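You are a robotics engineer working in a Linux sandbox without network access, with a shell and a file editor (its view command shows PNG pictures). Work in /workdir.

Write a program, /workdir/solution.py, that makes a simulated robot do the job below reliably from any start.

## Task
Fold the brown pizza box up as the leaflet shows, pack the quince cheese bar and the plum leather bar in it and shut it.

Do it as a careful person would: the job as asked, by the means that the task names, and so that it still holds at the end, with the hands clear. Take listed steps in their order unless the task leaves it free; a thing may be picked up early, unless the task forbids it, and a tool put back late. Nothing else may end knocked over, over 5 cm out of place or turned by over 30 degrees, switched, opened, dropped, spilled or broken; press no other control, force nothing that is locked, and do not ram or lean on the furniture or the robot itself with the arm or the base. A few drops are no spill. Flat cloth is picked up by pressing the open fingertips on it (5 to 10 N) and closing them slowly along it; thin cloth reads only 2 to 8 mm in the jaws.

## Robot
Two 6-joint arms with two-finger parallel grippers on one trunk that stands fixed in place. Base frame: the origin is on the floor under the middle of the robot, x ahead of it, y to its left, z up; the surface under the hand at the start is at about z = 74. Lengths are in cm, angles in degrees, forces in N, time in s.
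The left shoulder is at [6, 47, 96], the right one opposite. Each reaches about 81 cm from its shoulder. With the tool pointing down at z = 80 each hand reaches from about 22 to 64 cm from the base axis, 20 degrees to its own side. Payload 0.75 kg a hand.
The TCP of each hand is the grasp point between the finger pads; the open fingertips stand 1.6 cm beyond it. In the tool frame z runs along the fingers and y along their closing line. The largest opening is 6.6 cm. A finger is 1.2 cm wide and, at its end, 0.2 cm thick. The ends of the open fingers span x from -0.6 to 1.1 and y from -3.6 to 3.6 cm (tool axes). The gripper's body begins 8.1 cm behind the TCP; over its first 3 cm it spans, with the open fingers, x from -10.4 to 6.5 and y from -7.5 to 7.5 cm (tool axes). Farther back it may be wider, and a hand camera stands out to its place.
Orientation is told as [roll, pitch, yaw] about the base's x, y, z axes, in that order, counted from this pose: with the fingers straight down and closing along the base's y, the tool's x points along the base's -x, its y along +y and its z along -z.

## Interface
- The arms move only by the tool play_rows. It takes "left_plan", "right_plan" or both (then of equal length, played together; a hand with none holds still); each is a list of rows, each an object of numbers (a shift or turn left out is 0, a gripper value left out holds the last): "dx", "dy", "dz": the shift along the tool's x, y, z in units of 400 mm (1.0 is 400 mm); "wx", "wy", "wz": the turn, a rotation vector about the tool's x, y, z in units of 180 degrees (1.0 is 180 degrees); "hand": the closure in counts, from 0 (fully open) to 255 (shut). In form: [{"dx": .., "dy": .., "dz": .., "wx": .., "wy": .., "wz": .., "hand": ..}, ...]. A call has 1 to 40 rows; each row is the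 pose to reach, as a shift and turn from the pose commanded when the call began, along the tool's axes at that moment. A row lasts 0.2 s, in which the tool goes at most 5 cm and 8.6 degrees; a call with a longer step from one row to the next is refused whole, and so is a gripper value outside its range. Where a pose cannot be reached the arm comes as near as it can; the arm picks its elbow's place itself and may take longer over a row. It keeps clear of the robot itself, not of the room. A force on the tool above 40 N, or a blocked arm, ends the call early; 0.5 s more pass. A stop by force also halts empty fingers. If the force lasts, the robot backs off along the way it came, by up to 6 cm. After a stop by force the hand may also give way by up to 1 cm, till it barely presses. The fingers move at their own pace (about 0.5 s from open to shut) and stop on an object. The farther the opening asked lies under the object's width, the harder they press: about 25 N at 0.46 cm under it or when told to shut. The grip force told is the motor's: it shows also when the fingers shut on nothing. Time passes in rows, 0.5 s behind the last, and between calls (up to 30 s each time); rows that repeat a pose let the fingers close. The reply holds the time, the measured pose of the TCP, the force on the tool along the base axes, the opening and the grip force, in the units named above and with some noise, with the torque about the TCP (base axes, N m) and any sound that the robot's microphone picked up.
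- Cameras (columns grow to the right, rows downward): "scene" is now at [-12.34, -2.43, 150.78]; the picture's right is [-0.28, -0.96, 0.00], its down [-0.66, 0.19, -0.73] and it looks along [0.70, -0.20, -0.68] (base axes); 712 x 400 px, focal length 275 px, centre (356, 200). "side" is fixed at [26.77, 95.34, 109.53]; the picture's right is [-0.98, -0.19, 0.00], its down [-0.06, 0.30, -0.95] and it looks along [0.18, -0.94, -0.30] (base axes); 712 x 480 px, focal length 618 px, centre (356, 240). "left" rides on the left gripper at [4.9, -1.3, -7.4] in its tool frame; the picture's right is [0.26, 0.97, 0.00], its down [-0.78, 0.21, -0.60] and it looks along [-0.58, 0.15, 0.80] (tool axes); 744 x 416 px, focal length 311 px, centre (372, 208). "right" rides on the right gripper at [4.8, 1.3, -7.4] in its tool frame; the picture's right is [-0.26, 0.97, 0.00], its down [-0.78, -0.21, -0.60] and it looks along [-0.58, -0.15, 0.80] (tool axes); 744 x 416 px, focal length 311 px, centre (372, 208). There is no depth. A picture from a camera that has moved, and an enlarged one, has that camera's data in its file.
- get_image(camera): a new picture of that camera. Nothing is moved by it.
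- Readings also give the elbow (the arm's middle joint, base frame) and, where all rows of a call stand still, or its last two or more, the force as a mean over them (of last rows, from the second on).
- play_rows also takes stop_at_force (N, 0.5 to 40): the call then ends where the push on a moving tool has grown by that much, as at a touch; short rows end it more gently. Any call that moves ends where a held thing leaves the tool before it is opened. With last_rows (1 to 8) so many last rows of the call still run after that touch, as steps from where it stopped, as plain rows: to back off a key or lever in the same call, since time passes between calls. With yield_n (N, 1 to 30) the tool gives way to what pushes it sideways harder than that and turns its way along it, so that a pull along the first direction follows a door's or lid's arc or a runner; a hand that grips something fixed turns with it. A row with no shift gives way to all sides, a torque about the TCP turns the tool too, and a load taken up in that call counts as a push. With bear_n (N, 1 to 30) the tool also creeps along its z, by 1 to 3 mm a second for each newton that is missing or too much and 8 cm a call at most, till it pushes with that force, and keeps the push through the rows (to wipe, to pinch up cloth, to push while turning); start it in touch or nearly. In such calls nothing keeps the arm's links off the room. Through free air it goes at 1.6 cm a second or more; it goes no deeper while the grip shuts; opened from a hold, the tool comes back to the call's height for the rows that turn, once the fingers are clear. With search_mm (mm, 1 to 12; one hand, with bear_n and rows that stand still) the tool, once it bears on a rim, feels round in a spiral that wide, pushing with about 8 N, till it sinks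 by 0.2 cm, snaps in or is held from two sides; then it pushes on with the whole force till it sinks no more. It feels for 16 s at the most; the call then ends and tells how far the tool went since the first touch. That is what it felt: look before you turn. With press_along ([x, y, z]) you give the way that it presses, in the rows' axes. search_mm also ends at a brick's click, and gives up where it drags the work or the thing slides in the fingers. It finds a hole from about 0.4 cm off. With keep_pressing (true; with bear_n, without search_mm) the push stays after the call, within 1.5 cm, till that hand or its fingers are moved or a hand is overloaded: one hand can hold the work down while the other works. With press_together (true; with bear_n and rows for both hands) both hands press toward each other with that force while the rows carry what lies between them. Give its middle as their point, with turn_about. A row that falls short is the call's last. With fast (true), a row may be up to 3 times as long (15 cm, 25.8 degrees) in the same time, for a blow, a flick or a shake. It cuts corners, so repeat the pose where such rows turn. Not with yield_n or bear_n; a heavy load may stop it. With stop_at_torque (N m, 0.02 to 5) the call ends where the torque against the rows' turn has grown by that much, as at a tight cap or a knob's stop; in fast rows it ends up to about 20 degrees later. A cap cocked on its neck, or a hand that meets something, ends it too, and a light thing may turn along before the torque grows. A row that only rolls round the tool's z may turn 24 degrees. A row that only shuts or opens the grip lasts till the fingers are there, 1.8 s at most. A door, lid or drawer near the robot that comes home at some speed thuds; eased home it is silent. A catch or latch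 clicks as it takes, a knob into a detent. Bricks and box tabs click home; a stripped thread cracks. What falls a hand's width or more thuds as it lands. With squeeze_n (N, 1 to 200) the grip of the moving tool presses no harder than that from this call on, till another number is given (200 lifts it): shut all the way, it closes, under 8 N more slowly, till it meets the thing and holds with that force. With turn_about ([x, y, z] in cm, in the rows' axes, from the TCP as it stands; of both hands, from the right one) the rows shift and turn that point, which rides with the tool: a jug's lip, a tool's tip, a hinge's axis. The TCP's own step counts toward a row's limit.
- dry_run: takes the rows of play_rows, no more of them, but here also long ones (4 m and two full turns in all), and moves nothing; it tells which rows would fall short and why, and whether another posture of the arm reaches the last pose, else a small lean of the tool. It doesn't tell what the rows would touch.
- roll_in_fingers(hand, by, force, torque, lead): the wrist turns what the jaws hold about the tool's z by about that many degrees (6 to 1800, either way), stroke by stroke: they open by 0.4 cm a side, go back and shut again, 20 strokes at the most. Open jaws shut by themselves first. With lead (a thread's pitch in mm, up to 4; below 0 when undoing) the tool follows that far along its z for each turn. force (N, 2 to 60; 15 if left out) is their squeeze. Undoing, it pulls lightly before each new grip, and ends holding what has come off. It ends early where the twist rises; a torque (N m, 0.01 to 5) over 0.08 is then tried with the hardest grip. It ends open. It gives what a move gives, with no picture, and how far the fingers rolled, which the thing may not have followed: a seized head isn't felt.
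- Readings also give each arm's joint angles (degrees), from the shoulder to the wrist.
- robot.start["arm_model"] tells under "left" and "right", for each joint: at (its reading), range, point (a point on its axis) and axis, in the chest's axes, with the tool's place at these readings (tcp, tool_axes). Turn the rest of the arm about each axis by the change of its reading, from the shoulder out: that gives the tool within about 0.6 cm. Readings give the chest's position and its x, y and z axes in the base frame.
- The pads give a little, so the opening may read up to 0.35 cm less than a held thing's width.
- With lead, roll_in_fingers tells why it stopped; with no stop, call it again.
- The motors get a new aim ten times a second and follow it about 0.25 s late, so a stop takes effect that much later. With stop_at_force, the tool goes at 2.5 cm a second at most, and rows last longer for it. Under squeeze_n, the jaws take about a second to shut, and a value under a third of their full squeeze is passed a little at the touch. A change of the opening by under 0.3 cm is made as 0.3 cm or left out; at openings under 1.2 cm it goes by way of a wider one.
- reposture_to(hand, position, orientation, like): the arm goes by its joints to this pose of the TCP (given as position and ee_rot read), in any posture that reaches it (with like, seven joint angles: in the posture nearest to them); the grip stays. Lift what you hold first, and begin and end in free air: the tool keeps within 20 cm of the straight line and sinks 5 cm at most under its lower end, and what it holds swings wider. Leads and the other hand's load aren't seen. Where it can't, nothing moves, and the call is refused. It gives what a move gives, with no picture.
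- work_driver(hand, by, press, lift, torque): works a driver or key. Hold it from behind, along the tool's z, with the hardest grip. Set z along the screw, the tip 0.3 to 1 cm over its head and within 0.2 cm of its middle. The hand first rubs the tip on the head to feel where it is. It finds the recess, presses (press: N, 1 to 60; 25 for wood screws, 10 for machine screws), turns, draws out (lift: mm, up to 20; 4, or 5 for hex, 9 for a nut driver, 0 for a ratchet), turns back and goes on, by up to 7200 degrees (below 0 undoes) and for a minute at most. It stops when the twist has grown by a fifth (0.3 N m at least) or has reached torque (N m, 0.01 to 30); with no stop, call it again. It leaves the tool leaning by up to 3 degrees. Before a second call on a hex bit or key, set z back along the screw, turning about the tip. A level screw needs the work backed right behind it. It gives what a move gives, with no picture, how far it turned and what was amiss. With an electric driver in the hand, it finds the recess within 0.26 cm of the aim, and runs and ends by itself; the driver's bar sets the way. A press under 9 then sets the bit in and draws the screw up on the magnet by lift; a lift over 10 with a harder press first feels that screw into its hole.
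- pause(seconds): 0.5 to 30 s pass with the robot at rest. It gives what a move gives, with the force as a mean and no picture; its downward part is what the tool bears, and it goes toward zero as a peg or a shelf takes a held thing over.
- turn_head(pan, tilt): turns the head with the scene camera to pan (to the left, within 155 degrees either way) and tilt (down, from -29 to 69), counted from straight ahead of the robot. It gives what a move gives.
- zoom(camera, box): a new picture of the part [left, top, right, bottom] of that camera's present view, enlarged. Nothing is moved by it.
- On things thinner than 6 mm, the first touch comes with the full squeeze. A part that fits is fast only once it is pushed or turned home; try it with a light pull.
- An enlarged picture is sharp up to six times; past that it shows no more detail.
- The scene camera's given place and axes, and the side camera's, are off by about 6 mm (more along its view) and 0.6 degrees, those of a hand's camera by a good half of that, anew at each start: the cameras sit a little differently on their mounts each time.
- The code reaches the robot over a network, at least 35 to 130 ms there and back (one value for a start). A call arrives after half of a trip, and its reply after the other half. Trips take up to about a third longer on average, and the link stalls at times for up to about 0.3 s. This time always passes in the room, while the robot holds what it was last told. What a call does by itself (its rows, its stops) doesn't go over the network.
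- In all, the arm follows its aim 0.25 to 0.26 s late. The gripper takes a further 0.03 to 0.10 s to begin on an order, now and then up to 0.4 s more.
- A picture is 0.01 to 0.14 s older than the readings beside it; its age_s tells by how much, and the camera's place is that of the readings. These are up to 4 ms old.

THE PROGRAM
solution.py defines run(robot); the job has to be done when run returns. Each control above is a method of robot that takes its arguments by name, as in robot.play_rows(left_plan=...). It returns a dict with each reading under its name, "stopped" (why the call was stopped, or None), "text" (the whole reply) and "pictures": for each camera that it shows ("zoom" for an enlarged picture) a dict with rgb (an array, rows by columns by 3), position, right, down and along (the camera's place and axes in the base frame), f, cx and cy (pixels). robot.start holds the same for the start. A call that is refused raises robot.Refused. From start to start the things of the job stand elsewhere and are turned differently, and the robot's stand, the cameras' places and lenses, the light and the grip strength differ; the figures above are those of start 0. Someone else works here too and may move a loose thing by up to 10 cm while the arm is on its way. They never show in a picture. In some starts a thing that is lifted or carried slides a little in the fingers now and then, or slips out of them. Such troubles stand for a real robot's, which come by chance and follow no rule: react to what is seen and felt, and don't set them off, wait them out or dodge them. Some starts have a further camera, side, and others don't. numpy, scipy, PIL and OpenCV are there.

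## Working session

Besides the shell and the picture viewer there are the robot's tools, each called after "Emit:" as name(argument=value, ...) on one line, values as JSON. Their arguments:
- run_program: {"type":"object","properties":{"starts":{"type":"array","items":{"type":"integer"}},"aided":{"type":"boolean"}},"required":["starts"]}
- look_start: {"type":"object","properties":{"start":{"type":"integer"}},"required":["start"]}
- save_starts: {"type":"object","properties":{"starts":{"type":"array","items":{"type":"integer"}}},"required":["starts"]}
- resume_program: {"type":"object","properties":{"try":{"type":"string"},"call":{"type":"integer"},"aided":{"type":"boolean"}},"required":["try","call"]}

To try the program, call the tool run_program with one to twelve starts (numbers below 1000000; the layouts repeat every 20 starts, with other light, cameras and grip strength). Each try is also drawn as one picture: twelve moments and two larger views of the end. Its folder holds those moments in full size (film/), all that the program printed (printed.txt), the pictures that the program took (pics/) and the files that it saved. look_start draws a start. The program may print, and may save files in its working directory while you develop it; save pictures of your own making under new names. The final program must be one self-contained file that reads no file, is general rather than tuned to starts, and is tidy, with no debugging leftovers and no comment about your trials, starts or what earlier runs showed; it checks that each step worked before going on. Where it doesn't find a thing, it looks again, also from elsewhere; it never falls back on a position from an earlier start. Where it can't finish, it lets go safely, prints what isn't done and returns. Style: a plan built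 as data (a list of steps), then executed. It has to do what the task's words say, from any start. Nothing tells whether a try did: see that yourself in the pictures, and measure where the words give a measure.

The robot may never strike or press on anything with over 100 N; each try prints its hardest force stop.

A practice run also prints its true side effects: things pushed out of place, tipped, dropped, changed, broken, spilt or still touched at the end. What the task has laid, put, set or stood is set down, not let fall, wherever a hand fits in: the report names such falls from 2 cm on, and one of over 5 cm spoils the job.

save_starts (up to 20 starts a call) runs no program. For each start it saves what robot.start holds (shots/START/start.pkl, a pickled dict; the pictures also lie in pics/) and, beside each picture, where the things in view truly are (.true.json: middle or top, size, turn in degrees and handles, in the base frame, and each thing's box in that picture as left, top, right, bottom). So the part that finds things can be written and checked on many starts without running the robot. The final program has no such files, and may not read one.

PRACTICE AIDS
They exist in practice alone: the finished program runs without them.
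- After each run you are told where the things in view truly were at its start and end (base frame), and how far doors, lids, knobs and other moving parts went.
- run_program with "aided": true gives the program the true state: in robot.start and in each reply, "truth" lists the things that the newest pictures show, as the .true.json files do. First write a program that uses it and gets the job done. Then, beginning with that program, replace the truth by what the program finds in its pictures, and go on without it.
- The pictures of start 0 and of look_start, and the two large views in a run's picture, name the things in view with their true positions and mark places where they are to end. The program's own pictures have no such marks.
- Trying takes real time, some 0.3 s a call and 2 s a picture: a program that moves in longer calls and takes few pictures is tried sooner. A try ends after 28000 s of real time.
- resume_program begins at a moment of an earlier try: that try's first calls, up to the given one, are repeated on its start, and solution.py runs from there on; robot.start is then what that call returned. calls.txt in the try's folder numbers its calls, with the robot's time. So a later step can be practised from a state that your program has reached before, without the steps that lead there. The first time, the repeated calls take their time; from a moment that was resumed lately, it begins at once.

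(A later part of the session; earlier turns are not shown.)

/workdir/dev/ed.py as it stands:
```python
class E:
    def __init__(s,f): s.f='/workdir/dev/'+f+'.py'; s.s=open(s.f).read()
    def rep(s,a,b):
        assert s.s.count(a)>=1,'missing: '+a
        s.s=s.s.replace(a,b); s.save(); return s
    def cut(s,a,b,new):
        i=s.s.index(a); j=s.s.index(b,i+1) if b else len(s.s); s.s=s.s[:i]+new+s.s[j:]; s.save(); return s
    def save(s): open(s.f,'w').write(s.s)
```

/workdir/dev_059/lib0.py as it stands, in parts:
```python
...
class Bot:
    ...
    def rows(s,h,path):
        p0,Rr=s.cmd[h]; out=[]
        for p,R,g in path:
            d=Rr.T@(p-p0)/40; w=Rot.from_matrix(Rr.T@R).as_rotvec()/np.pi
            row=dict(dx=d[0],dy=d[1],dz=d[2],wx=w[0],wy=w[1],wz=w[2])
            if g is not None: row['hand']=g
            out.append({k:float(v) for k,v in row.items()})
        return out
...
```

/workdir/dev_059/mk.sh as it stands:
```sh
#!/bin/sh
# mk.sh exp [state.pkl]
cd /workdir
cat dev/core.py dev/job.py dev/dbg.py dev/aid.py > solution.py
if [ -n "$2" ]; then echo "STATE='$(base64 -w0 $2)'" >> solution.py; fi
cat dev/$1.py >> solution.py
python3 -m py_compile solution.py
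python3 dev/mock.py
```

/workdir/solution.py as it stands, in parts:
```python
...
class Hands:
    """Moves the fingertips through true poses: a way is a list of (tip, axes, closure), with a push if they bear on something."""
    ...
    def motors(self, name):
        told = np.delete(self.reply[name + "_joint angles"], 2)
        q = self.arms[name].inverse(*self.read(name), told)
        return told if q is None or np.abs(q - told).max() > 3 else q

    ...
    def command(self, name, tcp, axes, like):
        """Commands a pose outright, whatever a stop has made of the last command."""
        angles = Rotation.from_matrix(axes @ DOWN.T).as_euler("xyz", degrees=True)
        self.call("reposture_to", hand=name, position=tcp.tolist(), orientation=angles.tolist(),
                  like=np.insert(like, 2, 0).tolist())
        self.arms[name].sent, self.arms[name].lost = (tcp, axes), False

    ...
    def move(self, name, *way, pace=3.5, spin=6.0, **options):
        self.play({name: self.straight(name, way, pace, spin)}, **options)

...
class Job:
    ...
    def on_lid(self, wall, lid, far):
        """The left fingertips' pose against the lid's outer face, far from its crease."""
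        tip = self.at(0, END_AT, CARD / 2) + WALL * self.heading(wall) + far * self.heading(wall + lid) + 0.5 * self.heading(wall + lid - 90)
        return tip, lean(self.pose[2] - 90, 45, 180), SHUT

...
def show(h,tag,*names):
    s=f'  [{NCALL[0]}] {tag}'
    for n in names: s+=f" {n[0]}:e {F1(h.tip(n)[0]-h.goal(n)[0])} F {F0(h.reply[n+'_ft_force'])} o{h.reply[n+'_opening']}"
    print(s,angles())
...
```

```bash
cd /workdir; sed -n 1,330p dev/core.py
```

```text
import re
from collections import Counter, namedtuple
from contextlib import suppress
from itertools import product

import cv2
import numpy as np
from scipy.optimize import least_squares
from scipy.spatial.transform import Rotation

# ---------------------------------------------------------------- geometry
X, Y, Z = np.eye(3)
TABLE = 74.0
CARD = 0.3
DOWN = np.diag([-1.0, 1.0, -1.0])
TIP = np.array([0.4, 0.0, 1.6])
HALF_OPEN = 3.27


class Failed(Exception):
    """A step that could not be done."""


def vec(*a):
    return np.array(a, float)


def unit(a):
    return a / np.linalg.norm(a)


def turn(rotvec):
    return Rotation.from_rotvec(np.radians(rotvec)).as_matrix()


def rot(axis, degrees):
    return turn(np.asarray(axis, float) * degrees)


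def rotvec(matrix):
    return np.degrees(Rotation.from_matrix(matrix).as_rotvec())


def wrap(degrees):
    return (degrees + 180.0) % 360.0 - 180.0


def sind(degrees):
    return np.sin(np.radians(degrees))


def cosd(degrees):
    return np.cos(np.radians(degrees))


def lean(azimuth, tilt, roll=0.0):
    """Tool axes with the fingers tilted toward an azimuth; at roll 0 they close across the tilt."""
    return rot(Z, azimuth) @ rot(Y, -tilt) @ rot(Z, roll) @ DOWN


# ---------------------------------------------------------------- one arm
UPPER, FORE, HAND = np.hypot(30, 6), 30.0, 20.0
ELBOW_SET = np.degrees(np.arctan2(6, 30))
LOW = vec(-175, -104, 2, -175, -105, -175)
HIGH = vec(175, 70, 178, 175, 126, 175)
FLANGE = np.array([[0, 0, 1.0], [0, 1, 0], [-1, 0, 0]])
DROOP = vec(0, 0.155, 0.10, 0.4, 0.4, 0)
RUB_LOAD = vec(0, 0.095, 0.095, 0, 0, 0)
RUB_IDLE = vec(0.12, 0, 0, 0.15, 0.15, 0.15)
STIFFNESS = vec(0.75, 4.6, 4.0, 0.18, 0.65, 0.18)
FREE = np.zeros(6)


class Arm:
    """Kinematics of one arm, with what was measured of its joint errors and friction."""

    def __init__(self, name):
        self.name = name
        self.side = 1.0 if name == "right" else -1.0
        self.shoulder = vec(6, -47 * self.side, 96)
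        self.offset, self.flex = np.zeros(6), np.zeros(6)
        self.way, self.trim = np.zeros(6), np.zeros(6)
        self.aim, self.push, self.drive, self.sent = None, FREE, None, None
        self.mount, self.camera, self.lost = None, None, False

    def links(self, q):
        axes = rot(Z, self.side * q[0])
        elbow = self.shoulder + axes @ rot(Y, q[1] + ELBOW_SET) @ Z * UPPER
        axes = axes @ rot(Y, q[1] + q[2] - 90)
        wrist = elbow + axes @ X * FORE
        axes = axes @ rot(X, self.side * q[3]) @ rot(Y, q[4]) @ rot(X, self.side * q[5])
        return elbow, wrist, wrist + axes @ X * HAND, axes @ FLANGE

    def forward(self, q):
        return self.links(q)[2:]

    def inverse(self, tcp, axes, near=None):
        d = tcp - axes[:, 2] * HAND - self.shoulder
        far = np.linalg.norm(d)
        if far > UPPER + FORE - 0.05:
            return None
        azimuth = np.degrees(np.arctan2(d[1], d[0]))
        rise = np.degrees(np.arcsin(d[2] / far))
        a = np.degrees(np.arccos((UPPER ** 2 + far ** 2 - FORE ** 2) / (2 * UPPER * far)))
        c = np.degrees(np.arccos((FORE ** 2 + far ** 2 - UPPER ** 2) / (2 * FORE * far)))
        lift, pitch = 90 - rise - a - ELBOW_SET, c - rise
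        wrist = (rot(Z, azimuth) @ rot(Y, pitch)).T @ axes @ FLANGE.T
        r, b, t = Rotation.from_matrix(wrist).as_euler("XYX", degrees=True)
        s = self.side
        both = [vec(s * azimuth, lift, pitch + 90 - lift, s * r, b, s * t),
                vec(s * azimuth, lift, pitch + 90 - lift, wrap(s * r + 180), -b, wrap(s * t + 180))]
        return both[0] if near is None else min(both, key=lambda q: np.abs(q - near).sum())

    def load(self, q):
        """Gravity torque on each joint, in N m."""
        elbow, wrist, _, axes = self.links(q)
        out = vec(cosd(self.side * q[0]), sind(self.side * q[0]), 0)
        hand = wrist + axes[:, 2] * 7 - axes[:, 0] * 0.7
        masses = [(self.shoulder * 0.3 + elbow * 0.7, 0.8), ((elbow + wrist) / 2, 0.75), (hand, 0.95)]
        twist = np.cross(hand - wrist, -Z) * 0.95
        along = unit(wrist - elbow)
        return 0.0981 * vec(0, sum(m * (c - self.shoulder) @ out for c, m in masses),
                            sum(m * (c - elbow) @ out for c, m in masses[1:]), self.side * twist @ along,
                            twist @ rot(along, self.side * q[3]) @ np.cross(Z, out), 0)

    def true_joints(self, motors):
        return motors + self.offset + self.flex * self.load(motors)

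    def motors_for(self, joints):
        return joints - self.offset - self.flex * self.load(joints - self.offset)

    def tip_of(self, motors):
        tcp, axes = self.forward(self.true_joints(motors))
        return tcp + axes @ TIP, axes

    def motors_at(self, tip, axes, near=None):
        q = self.inverse(tip - axes @ TIP, axes, near)
        if q is None or margin(self.motors_for(q)) < 1:
            raise Failed(f"the {self.name} hand does not reach {np.round(tip, 1)}")
        return self.motors_for(q)

    def view(self, motors):
        return mounted(self.camera, *self.forward(self.true_joints(motors)))

    def give(self, q, push):
        """How far the soft joints must be sent beyond their place for the tip to bear a force and a torque."""
        if not push.any():
            return FREE
        tip, axes = self.tip_of(q)
        moved = [self.tip_of(q + e) for e in np.eye(6) * 0.1]
        work = [push[:3] @ (t - tip) / 100 + push[3:] @ np.radians(rotvec(a @ axes.T)) for t, a in moved]
        return np.array(work) / np.radians(0.1) / STIFFNESS

    def order(self, motors, push):
        """The pose to command so that the motors, against weight and friction, come to these angles."""
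        drive = motors + self.give(motors, push)
        self.way = np.where(np.abs(drive - self.drive) > 0.02, np.sign(drive - self.drive), self.way)
        self.aim, self.push, self.drive = motors, push, drive
        load = self.load(motors)
        return self.forward(drive + self.trim - DROOP * load + self.way * (RUB_LOAD * np.abs(load) + RUB_IDLE))

    def restart(self, sent, motors):
        self.sent, self.aim, self.drive, self.push, self.trim = sent, motors, motors, FREE, np.zeros(6)


def margin(q):
    return -99.0 if q is None else min((q - LOW).min(), (HIGH - q).min())


# ---------------------------------------------------------------- both arms
def plan_rows(start, poses):
    """Poses (tcp, axes, closure) as the rows that the robot takes."""
    tcp0, axes0 = start
    rows = []
    for tcp, axes, closure in poses:
        row = dict(zip(("dx", "dy", "dz", "wx", "wy", "wz"), np.r_[axes0.T @ (tcp - tcp0) / 40, rotvec(axes0.T @ axes) / 180].tolist()))
        rows.append(row if closure is None else dict(row, hand=float(closure)))
    return rows


def in_steps(starts, orders):
    """The same poses for each hand, with more between them wherever a step is too long for a row."""
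    out, last = {name: [] for name in orders}, dict(starts)
    for poses in zip(*orders.values()):
        steps = {name: (tcp - last[name][0], rotvec(last[name][1].T @ axes), grip) for name, (tcp, axes, grip) in zip(orders, poses)}
        n = int(max(max(np.linalg.norm(shift) / 4.8, np.linalg.norm(swing) / 8.3) for shift, swing, _ in steps.values())) + 1
        for name, (shift, swing, grip) in steps.items():
            out[name] += [(last[name][0] + shift * t, last[name][1] @ turn(swing * t), grip) for t in np.arange(1, n + 1) / n]
            last[name] = out[name][-1]
    return out


class Hands:
    """Moves the fingertips through true poses: a way is a list of (tip, axes, closure), with a push if they bear on something."""

    def __init__(self, robot):
        self.robot, self.reply, self.clicks = robot, robot.start, 0
        self.arms = {name: Arm(name) for name in ("left", "right")}
        for name, arm in self.arms.items():
            self.resume(name)
            view, (tcp, axes) = robot.start["pictures"][name], self.read(name)
            arm.mount = arm.camera = placed(view, axes.T @ (view["position"] - tcp), axes.T @ axes_of(view))

    def call(self, control, **arguments):
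        reply = getattr(self.robot, control)(**arguments)
        if "left_position" in reply:
            self.reply = reply
        self.clicks += reply["text"].count("click")
        return reply

    def read(self, name):
        axes = Rotation.from_euler("xyz", self.reply[name + "_ee_rot"], degrees=True).as_matrix() @ DOWN
        return vec(*self.reply[name + "_position"]), axes

    def opening(self, name):
        return self.reply[name + "_opening"]

    def motors(self, name):
        told = np.delete(self.reply[name + "_joint angles"], 2)
        q = self.arms[name].inverse(*self.read(name), told)
        return told if q is None or np.abs(q - told).max() > 3 else q

    def tip(self, name):
        return self.arms[name].tip_of(self.motors(name))

    def goal(self, name):
        return self.arms[name].tip_of(self.arms[name].aim)

    def resume(self, name):
        self.arms[name].restart(self.read(name), self.motors(name))
        self.arms[name].lost = True

    def command(self, name, tcp, axes, like):
        """Commands a pose outright, whatever a stop has made of the last command."""
        angles = Rotation.from_matrix(axes @ DOWN.T).as_euler("xyz", degrees=True)
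        self.call("reposture_to", hand=name, position=tcp.tolist(), orientation=angles.tolist(),
                  like=np.insert(like, 2, 0).tolist())
        self.arms[name].sent, self.arms[name].lost = (tcp, axes), False

    def reposture(self, name, tip, axes):
        arm = self.arms[name]
        q = arm.motors_at(tip, axes)
        self.command(name, *arm.forward(q), q)
        arm.restart(arm.sent, self.motors(name))

    def straight(self, name, way, pace=3.5, spin=6.0):
        """Motor angles, row by row, for straight moves of the tip."""
        arm, (tip0, axes0), rows = self.arms[name], self.goal(name), []
        q, push0 = arm.aim, arm.push
        for tip, axes, closure, *push in way:
            axes, push = axes0 if axes is None else axes, push[0] if push else FREE
            swing = rotvec(axes0.T @ axes)
            n = int(np.ceil(max(1, np.linalg.norm(tip - tip0) / pace, np.linalg.norm(swing) / spin,
                                np.linalg.norm((push - push0)[:3]) / 4) - 1e-6))
            for t in np.arange(1, n + 1) / n:
                q = arm.motors_at(tip0 + (tip - tip0) * t, axes0 @ turn(swing * t), q)
                rows.append((q, closure, push0 + (push - push0) * t))
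            tip0, axes0, push0 = tip, axes, push
        return rows

    def curved(self, name, tip, axes, closure):
        """Motor angles, row by row, for a move by the joints through free air that sinks no lower than its ends."""
        arm, rows = self.arms[name], []
        q0, q1, floor = arm.aim, arm.motors_at(tip, axes), min(tip[2], self.goal(name)[0][2])
        arm.trim = np.zeros(6)
        poses = [arm.forward(q0 + (q1 - q0) * t) for t in np.linspace(0, 1, 9)]
        n = int(np.ceil(8 * max(max(np.linalg.norm(b[0] - a[0]) / 3.4, np.linalg.norm(rotvec(a[1].T @ b[1])) / 6.5)
                                for a, b in zip(poses, poses[1:])) + 1e-6))
        for t in np.arange(1, n + 1) / n:
            q = q0 + (q1 - q0) * t
            tcp, turned = arm.forward(q)
            raised = arm.inverse(tcp + Z * max(0.0, floor - arm.tip_of(q)[0][2]), turned, q)
            rows.append((raised if margin(raised) > 1 else q, closure, FREE))
        return rows

    def play(self, rows, jolts=0, **options):
        """Plays rows of motor angles for one hand or both; goes on where card slips from the jaws, and after so many stops by force."""
        n = max(len(r) for r in rows.values())
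        orders = {name: [self.arms[name].order(q, push) + (closure,) for q, closure, push in r + r[-1:] * (n - len(r))]
                  for name, r in rows.items()}
        while orders[next(iter(rows))]:
            orders = in_steps({name: self.arms[name].sent for name in rows}, orders)
            plans = {name + "_plan": plan_rows(self.arms[name].sent, orders[name][:40]) for name in rows}
            reply = self.call("play_rows", **plans, **options)
            slipped = re.search(r"row (\d+).*(left the tool" + "|passed its limit" * (jolts > 0) + ")", reply["stopped"] or "")
            jolts -= "passed its limit" in (reply["stopped"] or "")
            if not slipped and (reply["stopped"] or "short by" in reply["text"]):
                for name in rows:
                    self.resume(name)
                raise Failed(reply["stopped"] or "a hand fell short of its place")
            for name in rows:
                done = int(slipped[1]) if slipped else 40
                self.arms[name].sent = orders[name][:done][-1][:2]
                if slipped:
                    self.command(name, *self.arms[name].sent, self.motors(name))
                orders[name] = orders[name][done:]

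    def move(self, name, *way, pace=3.5, spin=6.0, **options):
        self.play({name: self.straight(name, way, pace, spin)}, **options)

    def swing(self, **goals):
        self.play({name: self.curved(name, *goal) for name, goal in goals.items()})

    def settle(self, *names, within=0.08, rounds=4):
        """Nudges the joints of free hands till the readings agree with the aim."""
        for _ in range(rounds):
            rows = {}
            for name in names:
                arm = self.arms[name]
                if np.linalg.norm(self.tip(name)[0] - self.goal(name)[0]) > within:
                    miss = arm.aim - self.motors(name)
                    large = np.abs(miss) > vec(0.04, 0.04, 0.05, 0.15, 0.1, 0.4)
                    arm.trim = arm.trim + np.clip(miss, -1.5, 1.5) * large
                    arm.way = np.where(large, np.sign(miss), arm.way)
                    rows[name] = [(arm.aim, None, arm.push)]
            if not rows:
                return
            self.play(rows)

    def picture(self, camera):
        view = self.call("get_image", camera=camera)["pictures"][camera]
        return dict(self.arms[camera].view(self.motors(camera)), rgb=view["rgb"]) if camera in self.arms else view


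# ---------------------------------------------------------------- cameras
def project(view, points):
    d = np.asarray(points, float) - view["position"]
    depth = np.maximum(d @ view["along"], 1e-3)
    return np.stack([view["cx"] + view["f"] * (d @ view["right"]) / depth,
                     view["cy"] + view["f"] * (d @ view["down"]) / depth], -1)
```

```bash
cd /workdir; cat dev/dbg.py dev/plain.py dev/mk.sh dev/o.sh
```

```text
import pickle, base64, sys
np.set_printoptions(precision=2, suppress=True, linewidth=200)
F0=lambda a:','.join(f'{x:.0f}' for x in a)
F1=lambda a:','.join(f'{x:.1f}' for x in a)
F2=lambda a:','.join(f'{x:.2f}' for x in a)
import builtins
def print(*a,**k):
    if MOCK: return builtins.print(*a,**k)
    with open('out.txt','a') as f: builtins.print(*a,file=f,**k)
    if str(a[0]).startswith(('Could','Not done','ALL','The box','STOP')): builtins.print(f'[{NCALL[0]}]',' '.join(map(str,a))[:130])
TRUTH={}; NCALL=[0]; MOCK=False; LOG=[]; FRESH=set()
def _nm(n): return n.replace('brown pizza box ','').replace('left ','near ').replace('right ','far ')
def _truth(r):
    if 'truth' in r: TRUTH.update({_nm(t['name']):t for t in r['truth']}); FRESH.clear(); FRESH.update(_nm(t['name']) for t in r['truth'])
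_call=Hands.call
def call(s,control,**k):
    r=_call(s,control,**k); NCALL[0]+=1; _truth(r)
    extra=[l for l in r['text'].split('\n') if l.strip() and not l.startswith(('stop','time_s','left_','right_','chest','head','left joints','right joints'))]
    if control in('play_rows','pause','reposture_to') and (extra or r['stopped']): print(f'  [{NCALL[0]}] TEXT',str(r['stopped'])[:50 if 'left the' in str(r['stopped']) else 100],*[e[:200] for e in extra])
    if control=='play_rows' and r['stopped'] and 'left the' not in r['stopped']: show(s,'at stop',*[n for n in PARK if n+'_plan' in k])
    return r
Hands.call=call
AB=lambda n:''.join(w[0] for w in n.split()).upper().replace('FS','FaS')
def angles():
    b=TRUTH.get('brown pizza box')
    return '| '+' '.join(f"{AB(n)}={t['now']:.0f}" for n,t in sorted(TRUTH.items()) if abs(t.get('now',0))>2.5)+(f" @{F1(b['centre'][:2])} {b['yaw']:.0f} t{b['tilt']}" if b else '')
def show(h,tag,*names):
    s=f'  [{NCALL[0]}] {tag}'
    for n in names: s+=f" {n[0]}:e {F1(h.tip(n)[0]-h.goal(n)[0])} F {F0(h.reply[n+'_ft_force'])} o{h.reply[n+'_opening']}"
    print(s,angles())
def true_pose():
    M={'brown pizza box':(0,0),'back wall':(0,11.57),'front wall':(0,-11.57),'inner wall':(0,-18.02),'near back ear':(-11.05,11.26),'near front ear':(-11.05,-11.26),'far back ear':(11.05,11.26),'far front ear':(11.05,-11.26),'near side':(-11.06,0),'far side':(11.06,0),'lid':(0,22.63),'wall top':(0,-14.81),'near lid wing':(-9.95,22.98),'far lid wing':(9.95,22.98)}
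    T=TRUTH; n=[k for k in M if k in FRESH and T[k]['centre'][2]<74.25]; b=T['brown pizza box']
    if len(n)<3:
        if 'lid' in FRESH and T['lid']['centre'][2]<80: d=np.subtract(T['lid']['centre'],b['centre']); return vec(*b['centre'][:2],np.degrees(np.arctan2(-d[0],d[1])))
        return vec(*b['centre'][:2],b['yaw'])
    a=np.array([complex(*M[k]) for k in n]); b=np.array([complex(*T[k]['centre'][:2]) for k in n])
    r=((b-b.mean())*(a-a.mean()).conj()).sum(); r/=abs(r); c=b.mean()-r*a.mean()
    return vec(c.real,c.imag,np.degrees(np.angle(r)))
def to_mine(job,p):
    a,b=job.gauge
    return vec(*(b[:2]+rot(Z,b[2]-a[2])[:2,:2]@(vec(*p[:2])-a[:2])),p[2]+b[2]-a[2])
def strip(o):
    if isinstance(o,dict) and not isinstance(o,Counter): return {k:(np.zeros(v.shape[:2]+(0,)) if k=='rgb' else strip(v)) for k,v in o.items()}
    if isinstance(o,(list,tuple)): return type(o)(strip(v) for v in o)
    return o
def log(kind,job,**more):
    LOG.append(strip(dict(kind=kind,n=NCALL[0],pose=job.pose,angles=dict(job.angles),unsure=set(job.unsure),truth=(to_mine(job,true_pose()),{p:TRUTH[p]['now'] for p in PANELS if p in TRUTH and 'now' in TRUTH[p]},set(FRESH)) if TRUTH and hasattr(job,'gauge') else None,**more)))
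    if not MOCK: pickle.dump(LOG,open('log.pkl','wb'))
def mark(job,step):
    print(f'== [{NCALL[0]}] {step.what} t={job.hands.reply["time_s"]:.0f}',angles())
    st=dict(arms={n:strip(vars(a)) for n,a in job.hands.arms.items()},job=strip({k:v for k,v in vars(job).items() if k!='hands'}),n=NCALL[0],step=K[0])
    for k in('table','room'):
        if st['job'][k] is not None: st['job'][k]=st['job'][k].astype(np.float16 if k=='room' else bool)
    import zlib
    if not MOCK: open(f'state_{NCALL[0]}.pkl','wb').write(zlib.compress(pickle.dumps(st)))
    if step.what.startswith(STOP): print('STOP'); raise SystemExit
def note(job,name):
    if NOTES and not MOCK: log('hand',job,view=job.hands.picture(name),name=name)
def note_look(job,view): log('look',job,view=view)
def note_seen(job,ang,misfit):
    s=' '.join(f"{AB(p)}={ang[p]:.0f}"+(f"({TRUTH[p]['now']:.0f})" if p in TRUTH and abs(TRUTH[p].get('now',0)-ang[p])>2.5 else '') for p in PANELS if p in job.unsure or (abs(TRUTH.get(p,{}).get('now',ang[p])-ang[p])>2.5))
    print(f'  [{NCALL[0]}] look',F1(job.pose),'err',F1(job.pose-to_mine(job,true_pose())) if TRUTH else '',f'mis {misfit:.3f}',s)
def note_confirm(job,view,here,stayed,there,moved):
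    log('confirm',job,view=view)
    if apart(here,job.pose)>.4 or apart(there,job.pose)>.6 or stayed<60: print(f'  [{NCALL[0]}] confirm',F1(here-job.pose),stayed,F1(there-job.pose),moved)
def note_sight(job,name,x,count,spread): print('   ',name[0],count,F1(x[:6]),F2(np.sqrt(np.diag(spread))))
def note_fit(job,sights,mounts,misses):
    if TRUTH: job.gauge=(true_pose(),job.pose)
    print('  cal',len(sights),'pose',job.pose,true_pose() if TRUTH else '','rms',np.sqrt((misses**2).mean(0)),*[F1(a.offset) for a in job.hands.arms.values()]); log('cal',job,sights=sights,mounts=mounts)
def note_bar(job,name,place,score):
    t=TRUTH.get(name); print('  bar',name[0],F1(place),f'{score:.2f}','true',F1(to_mine(job,(*t['centre'][:2],(t['yaw'])%180-90))) if t and hasattr(job,'gauge') else '')
K=[-1]
_co=carry_out
def carry_out(job,step): K[0]+=1; return _co(job,step)
STOP=('-',); NOTES=False
_run=run
def run(robot):
    global Job,PLAN
    _truth(robot.start)
    try:
        if 'STATE' not in globals(): return _run(robot)
        import zlib
        st=pickle.loads(zlib.decompress(base64.b64decode(STATE))); robot.start.setdefault('pictures',{}).update({n:st['arms'][n]['mount'] for n in PARK}); job=Job(robot); vars(job).update(st['job']); NCALL[0]=st['n']
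        if job.room is not None: job.room=job.room.astype(np.float32)
        for n,a in job.hands.arms.items(): vars(a).update(st['arms'][n])
        K[0]=st['step']-1
        for step in PLAN[st['step']:]:
            if not carry_out(job,step): print('Not done',step.what); return
        print('ALL DONE',angles())
    except SystemExit: pass
#!/bin/sh
# mk.sh extra [state.pkl] [python line]
cd /workdir
cat dev/core.py dev/see.py dev/job.py dev/dbg.py dev/$1.py > solution.py
if [ -n "$2" ]; then echo "STATE='$(base64 -w0 $2)'" >> solution.py; fi
if [ -n "$3" ]; then echo "$3" >> solution.py; fi
python3 -m py_compile solution.py
#!/bin/sh
# o.sh try from to : compact log
awk -v a=$2 -v b=$3 'match($0,/\[[0-9]+\]/){n=substr($0,RSTART+1,RLENGTH-2)+0} n>=a&&n<=b' /workdir/runs/$1/out.txt | grep -v '^    [lr] ' | sed -e 's/stopped in row/row/' -e 's/  */ /g' -e "${4:-}" | cut -c1-${W:-150}
```

```bash
cd /workdir; ls runs | tail -12; W=110 sh dev/o.sh 066_start10 60 620 | grep -E "==|l:e|TEXT" | cut -c1-120 | head -90
```

```text
062_start3
062_start7
063_start3
064_start3
065_start3
066_start0
066_start10
066_start12
066_start3
067_start10
068_start10
069_start10
== [76] fold the far side up t=87 | @31.9,11.3 -7 t0
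 [83] dragged l:e -0.5,-0.2,0.1 F -4,9,13 o6.6 r:e 0.5,-0.3,-0.1 F 6,9,-2 o6.59 | @33.0,3.5 2 t0
 [96] bite l:e 0.0,0.1,-0.0 F -4,3,12 o5.02 | @32.8,3.5 2 t0
 [104] bite l:e -0.4,0.1,-0.1 F -3,1,14 o5.12 | @32.5,3.6 2 t0
 [106] fold l:e -0.1,-0.1,0.2 F -8,6,14 o5.11 | FaS=27 @32.7,3.6 1 t0
== [110] fold the far side up t=148 | FaS=26 @32.7,3.5 2 t0
 [118] bite l:e -0.1,0.0,-0.1 F 10,-13,2 o5.99 | FaS=26 @32.7,3.6 2 t0
 [119] fold l:e 0.1,0.5,-0.2 F 5,-3,20 o4.88 | FaS=78 @32.5,3.7 3 t0
== [122] fold the far side up t=172 | FaS=37 @31.8,4.2 0 t0
 [129] dragged l:e -0.5,-0.7,0.2 F 4,-2,1 o6.59 r:e -0.1,-0.3,-0.1 F -7,2,10 o6.6 | FaS=37 @32.4,2.3 3 t0
 [139] bite l:e 0.1,0.1,-0.1 F 7,-9,3 o5.42 | FaS=39 @32.4,2.1 3 t0
 [140] TEXT row 32 (left hand): the held thing left
 [142] fold l:e 0.2,0.5,-0.3 F 5,-4,20 o3.21 | FaS=104 @32.2,2.2 4 t0
== [145] fold the far side up t=215 | FaS=55 @31.4,2.6 0 t0
 [154] bite l:e 0.1,0.1,-0.1 F 7,-8,1 o5.3 | FaS=61 @31.6,2.5 0 t0
 [156] fold l:e 0.5,0.4,0.0 F 6,-4,13 o1.78 | FaS=130 @31.3,2.7 1 t0
== [159] fold the far side up t=244 | FaS=72 @30.0,2.4 1 t0
 [165] dragged l:e 0.0,0.2,0.0 F -12,5,16 o6.59 r:e 0.2,-0.2,-0.1 F -10,-4,12 o6.6 | FaS=72 @32.8,2.2 3 t0
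 [183] crushed 21 a153 l:e -0.1,-0.1,-0.2 F 10,2,26 o0.0 | FBE=-34 FFE=-34 FaS=151 @32.8,2.2 4 t0
== [188] fold the near side up t=293 | FBE=-16 FFE=-16 FaS=86 @32.7,2.1 4 t0
 [194] dragged l:e 0.2,0.4,-0.0 F -8,8,10 o6.57 r:e 0.4,-0.4,-0.2 F -12,-1,13 o6.6 | FBE=-16 FFE=-16 FaS=86 @3
== [212] fold the near side up t=344 | FBE=-16 FFE=-16 FaS=86 NS=24 @39.4,-1.9 8 t0
== [224] fold the near side up t=370 | FBE=-16 FFE=-16 FaS=85 NS=38 @40.1,-2.4 3 t0
 [231] dragged l:e -0.1,-0.0,0.0 F 11,-2,1 o6.53 r:e -0.5,-0.4,-0.2 F 8,5,-1 o6.55 | FBE=-16 FFE=-16 FaS=85 NS
== [247] fold the near side up t=415 | FBE=-16 FFE=-16 FaS=85 NS=55 @39.1,-3.6 2 t0
 [254] dragged l:e 0.3,0.2,0.0 F 11,-2,2 o6.53 r:e -0.0,0.1,-0.1 F -9,-8,9 o6.59 | FBE=-16 FFE=-16 FaS=85 NS=5
== [272] fold the near side up t=464 | FBE=-16 FFE=-16 FaS=85 NS=80 @38.6,-2.8 6 t0
 [285] TEXT row 2 (right hand): the force on the tool passed its limit at 40 N (the readings are from
== [292] turn the back ears in t=497 | FBE=-16 FFE=-16 FaS=85 NBE=-8 NFE=-8 NS=84 @43.0,-1.9 14 t0
 [299] dragged l:e -0.1,0.2,0.1 F 8,-5,2 o6.57 r:e -0.3,-0.1,-0.1 F 9,2,1 o6.49 | FBE=-16 FFE=-11 FaS=85 NBE=-
 [315] twisted l:e 0.1,-0.1,-0.1 F -8,9,1 o0.21 | FBE=-16 FFE=-11 FaS=85 NBE=148 NFE=-8 NS=90 @36.3,0.8 3 t0
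 [324] twisted l:e -0.2,-0.4,-0.0 F -12,11,2 o0.2 | FBE=149 FFE=-11 FaS=90 NBE=77 NFE=-8 NS=84 @36.4,0.7 3 t1
== [329] turn the back ears in t=573 | FBE=78 FFE=-11 FaS=87 NBE=77 NFE=-8 NS=84 @36.4,0.7 3 t0
 [344] clamped l:e 0.3,-0.0,0.3 F 4,-6,0 o0.72 | FBE=78 FFE=-11 FaS=87 NBE=172 NFE=-8 NS=93 @36.4,0.7 3 t0
 [353] clamped l:e 0.0,0.2,0.1 F -12,11,4 o0.68 | FBE=172 FFE=-11 FaS=88 NBE=93 NFE=-8 NS=84 @36.4,0.7 3 t0
== [358] lift the end of the inner wall t=624 | FBE=92 FFE=-11 FaS=87 NBE=93 NFE=-8 NS=84 @36.3,0.7 3 t0
== [371] lift the end of the inner wall t=654 | FBE=92 FFE=-11 FaS=87 NBE=93 NFE=-8 NS=84 @36.3,0.8 3 t0
== [382] turn the front ears in t=683 | FBE=92 FFE=-11 FaS=86 IW=12 NBE=93 NFE=-8 NS=84 @36.6,1.1 2 t0
== [406] turn the front ears in t=737 | FBE=92 FFE=79 FaS=87 IW=12 NBE=93 NFE=78 NS=85 @36.6,1.1 2 t0
== [433] roll the front wall over the ears and lock its tabs t=787 | FBE=92 FFE=93 FaS=87 IW=12 NBE=93 NFE=92 
 [448] TEXT row 15 (right hand): the force on the tool passed its limit at 40 N (the readings are fro
```

```bash
cd /workdir; export OMP_NUM_THREADS=1 OPENBLAS_NUM_THREADS=1; python3 - <<'E'
import sys; sys.path.insert(0,'/workdir/dev')
from ed import E
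E('job').cut('        for pose in [self.on_lid(wall, 0, 14) for wall in range(3, 90, 14)]','        show(h, "up", "left")','''        h.move("left", *[self.on_lid(wall, 0, 14) for wall in range(3, 90, 4)], *[self.on_lid(90, lid, 14) for lid in range(0, 13, 4)], pace=1.5)
''')
E('core').rep('''            jolts -= "passed its limit" in (reply["stopped"] or "")
''','''            if "passed its limit" in (reply["stopped"] or ""):
                jolts -= 1
                for name in self.arms.keys() - rows.keys():
                    self.command(name, *self.arms[name].sent, self.motors(name))
''')
E
sh dev/mk.sh plain; grep -n "TMP" solution.py
```

```text
(no output)
```

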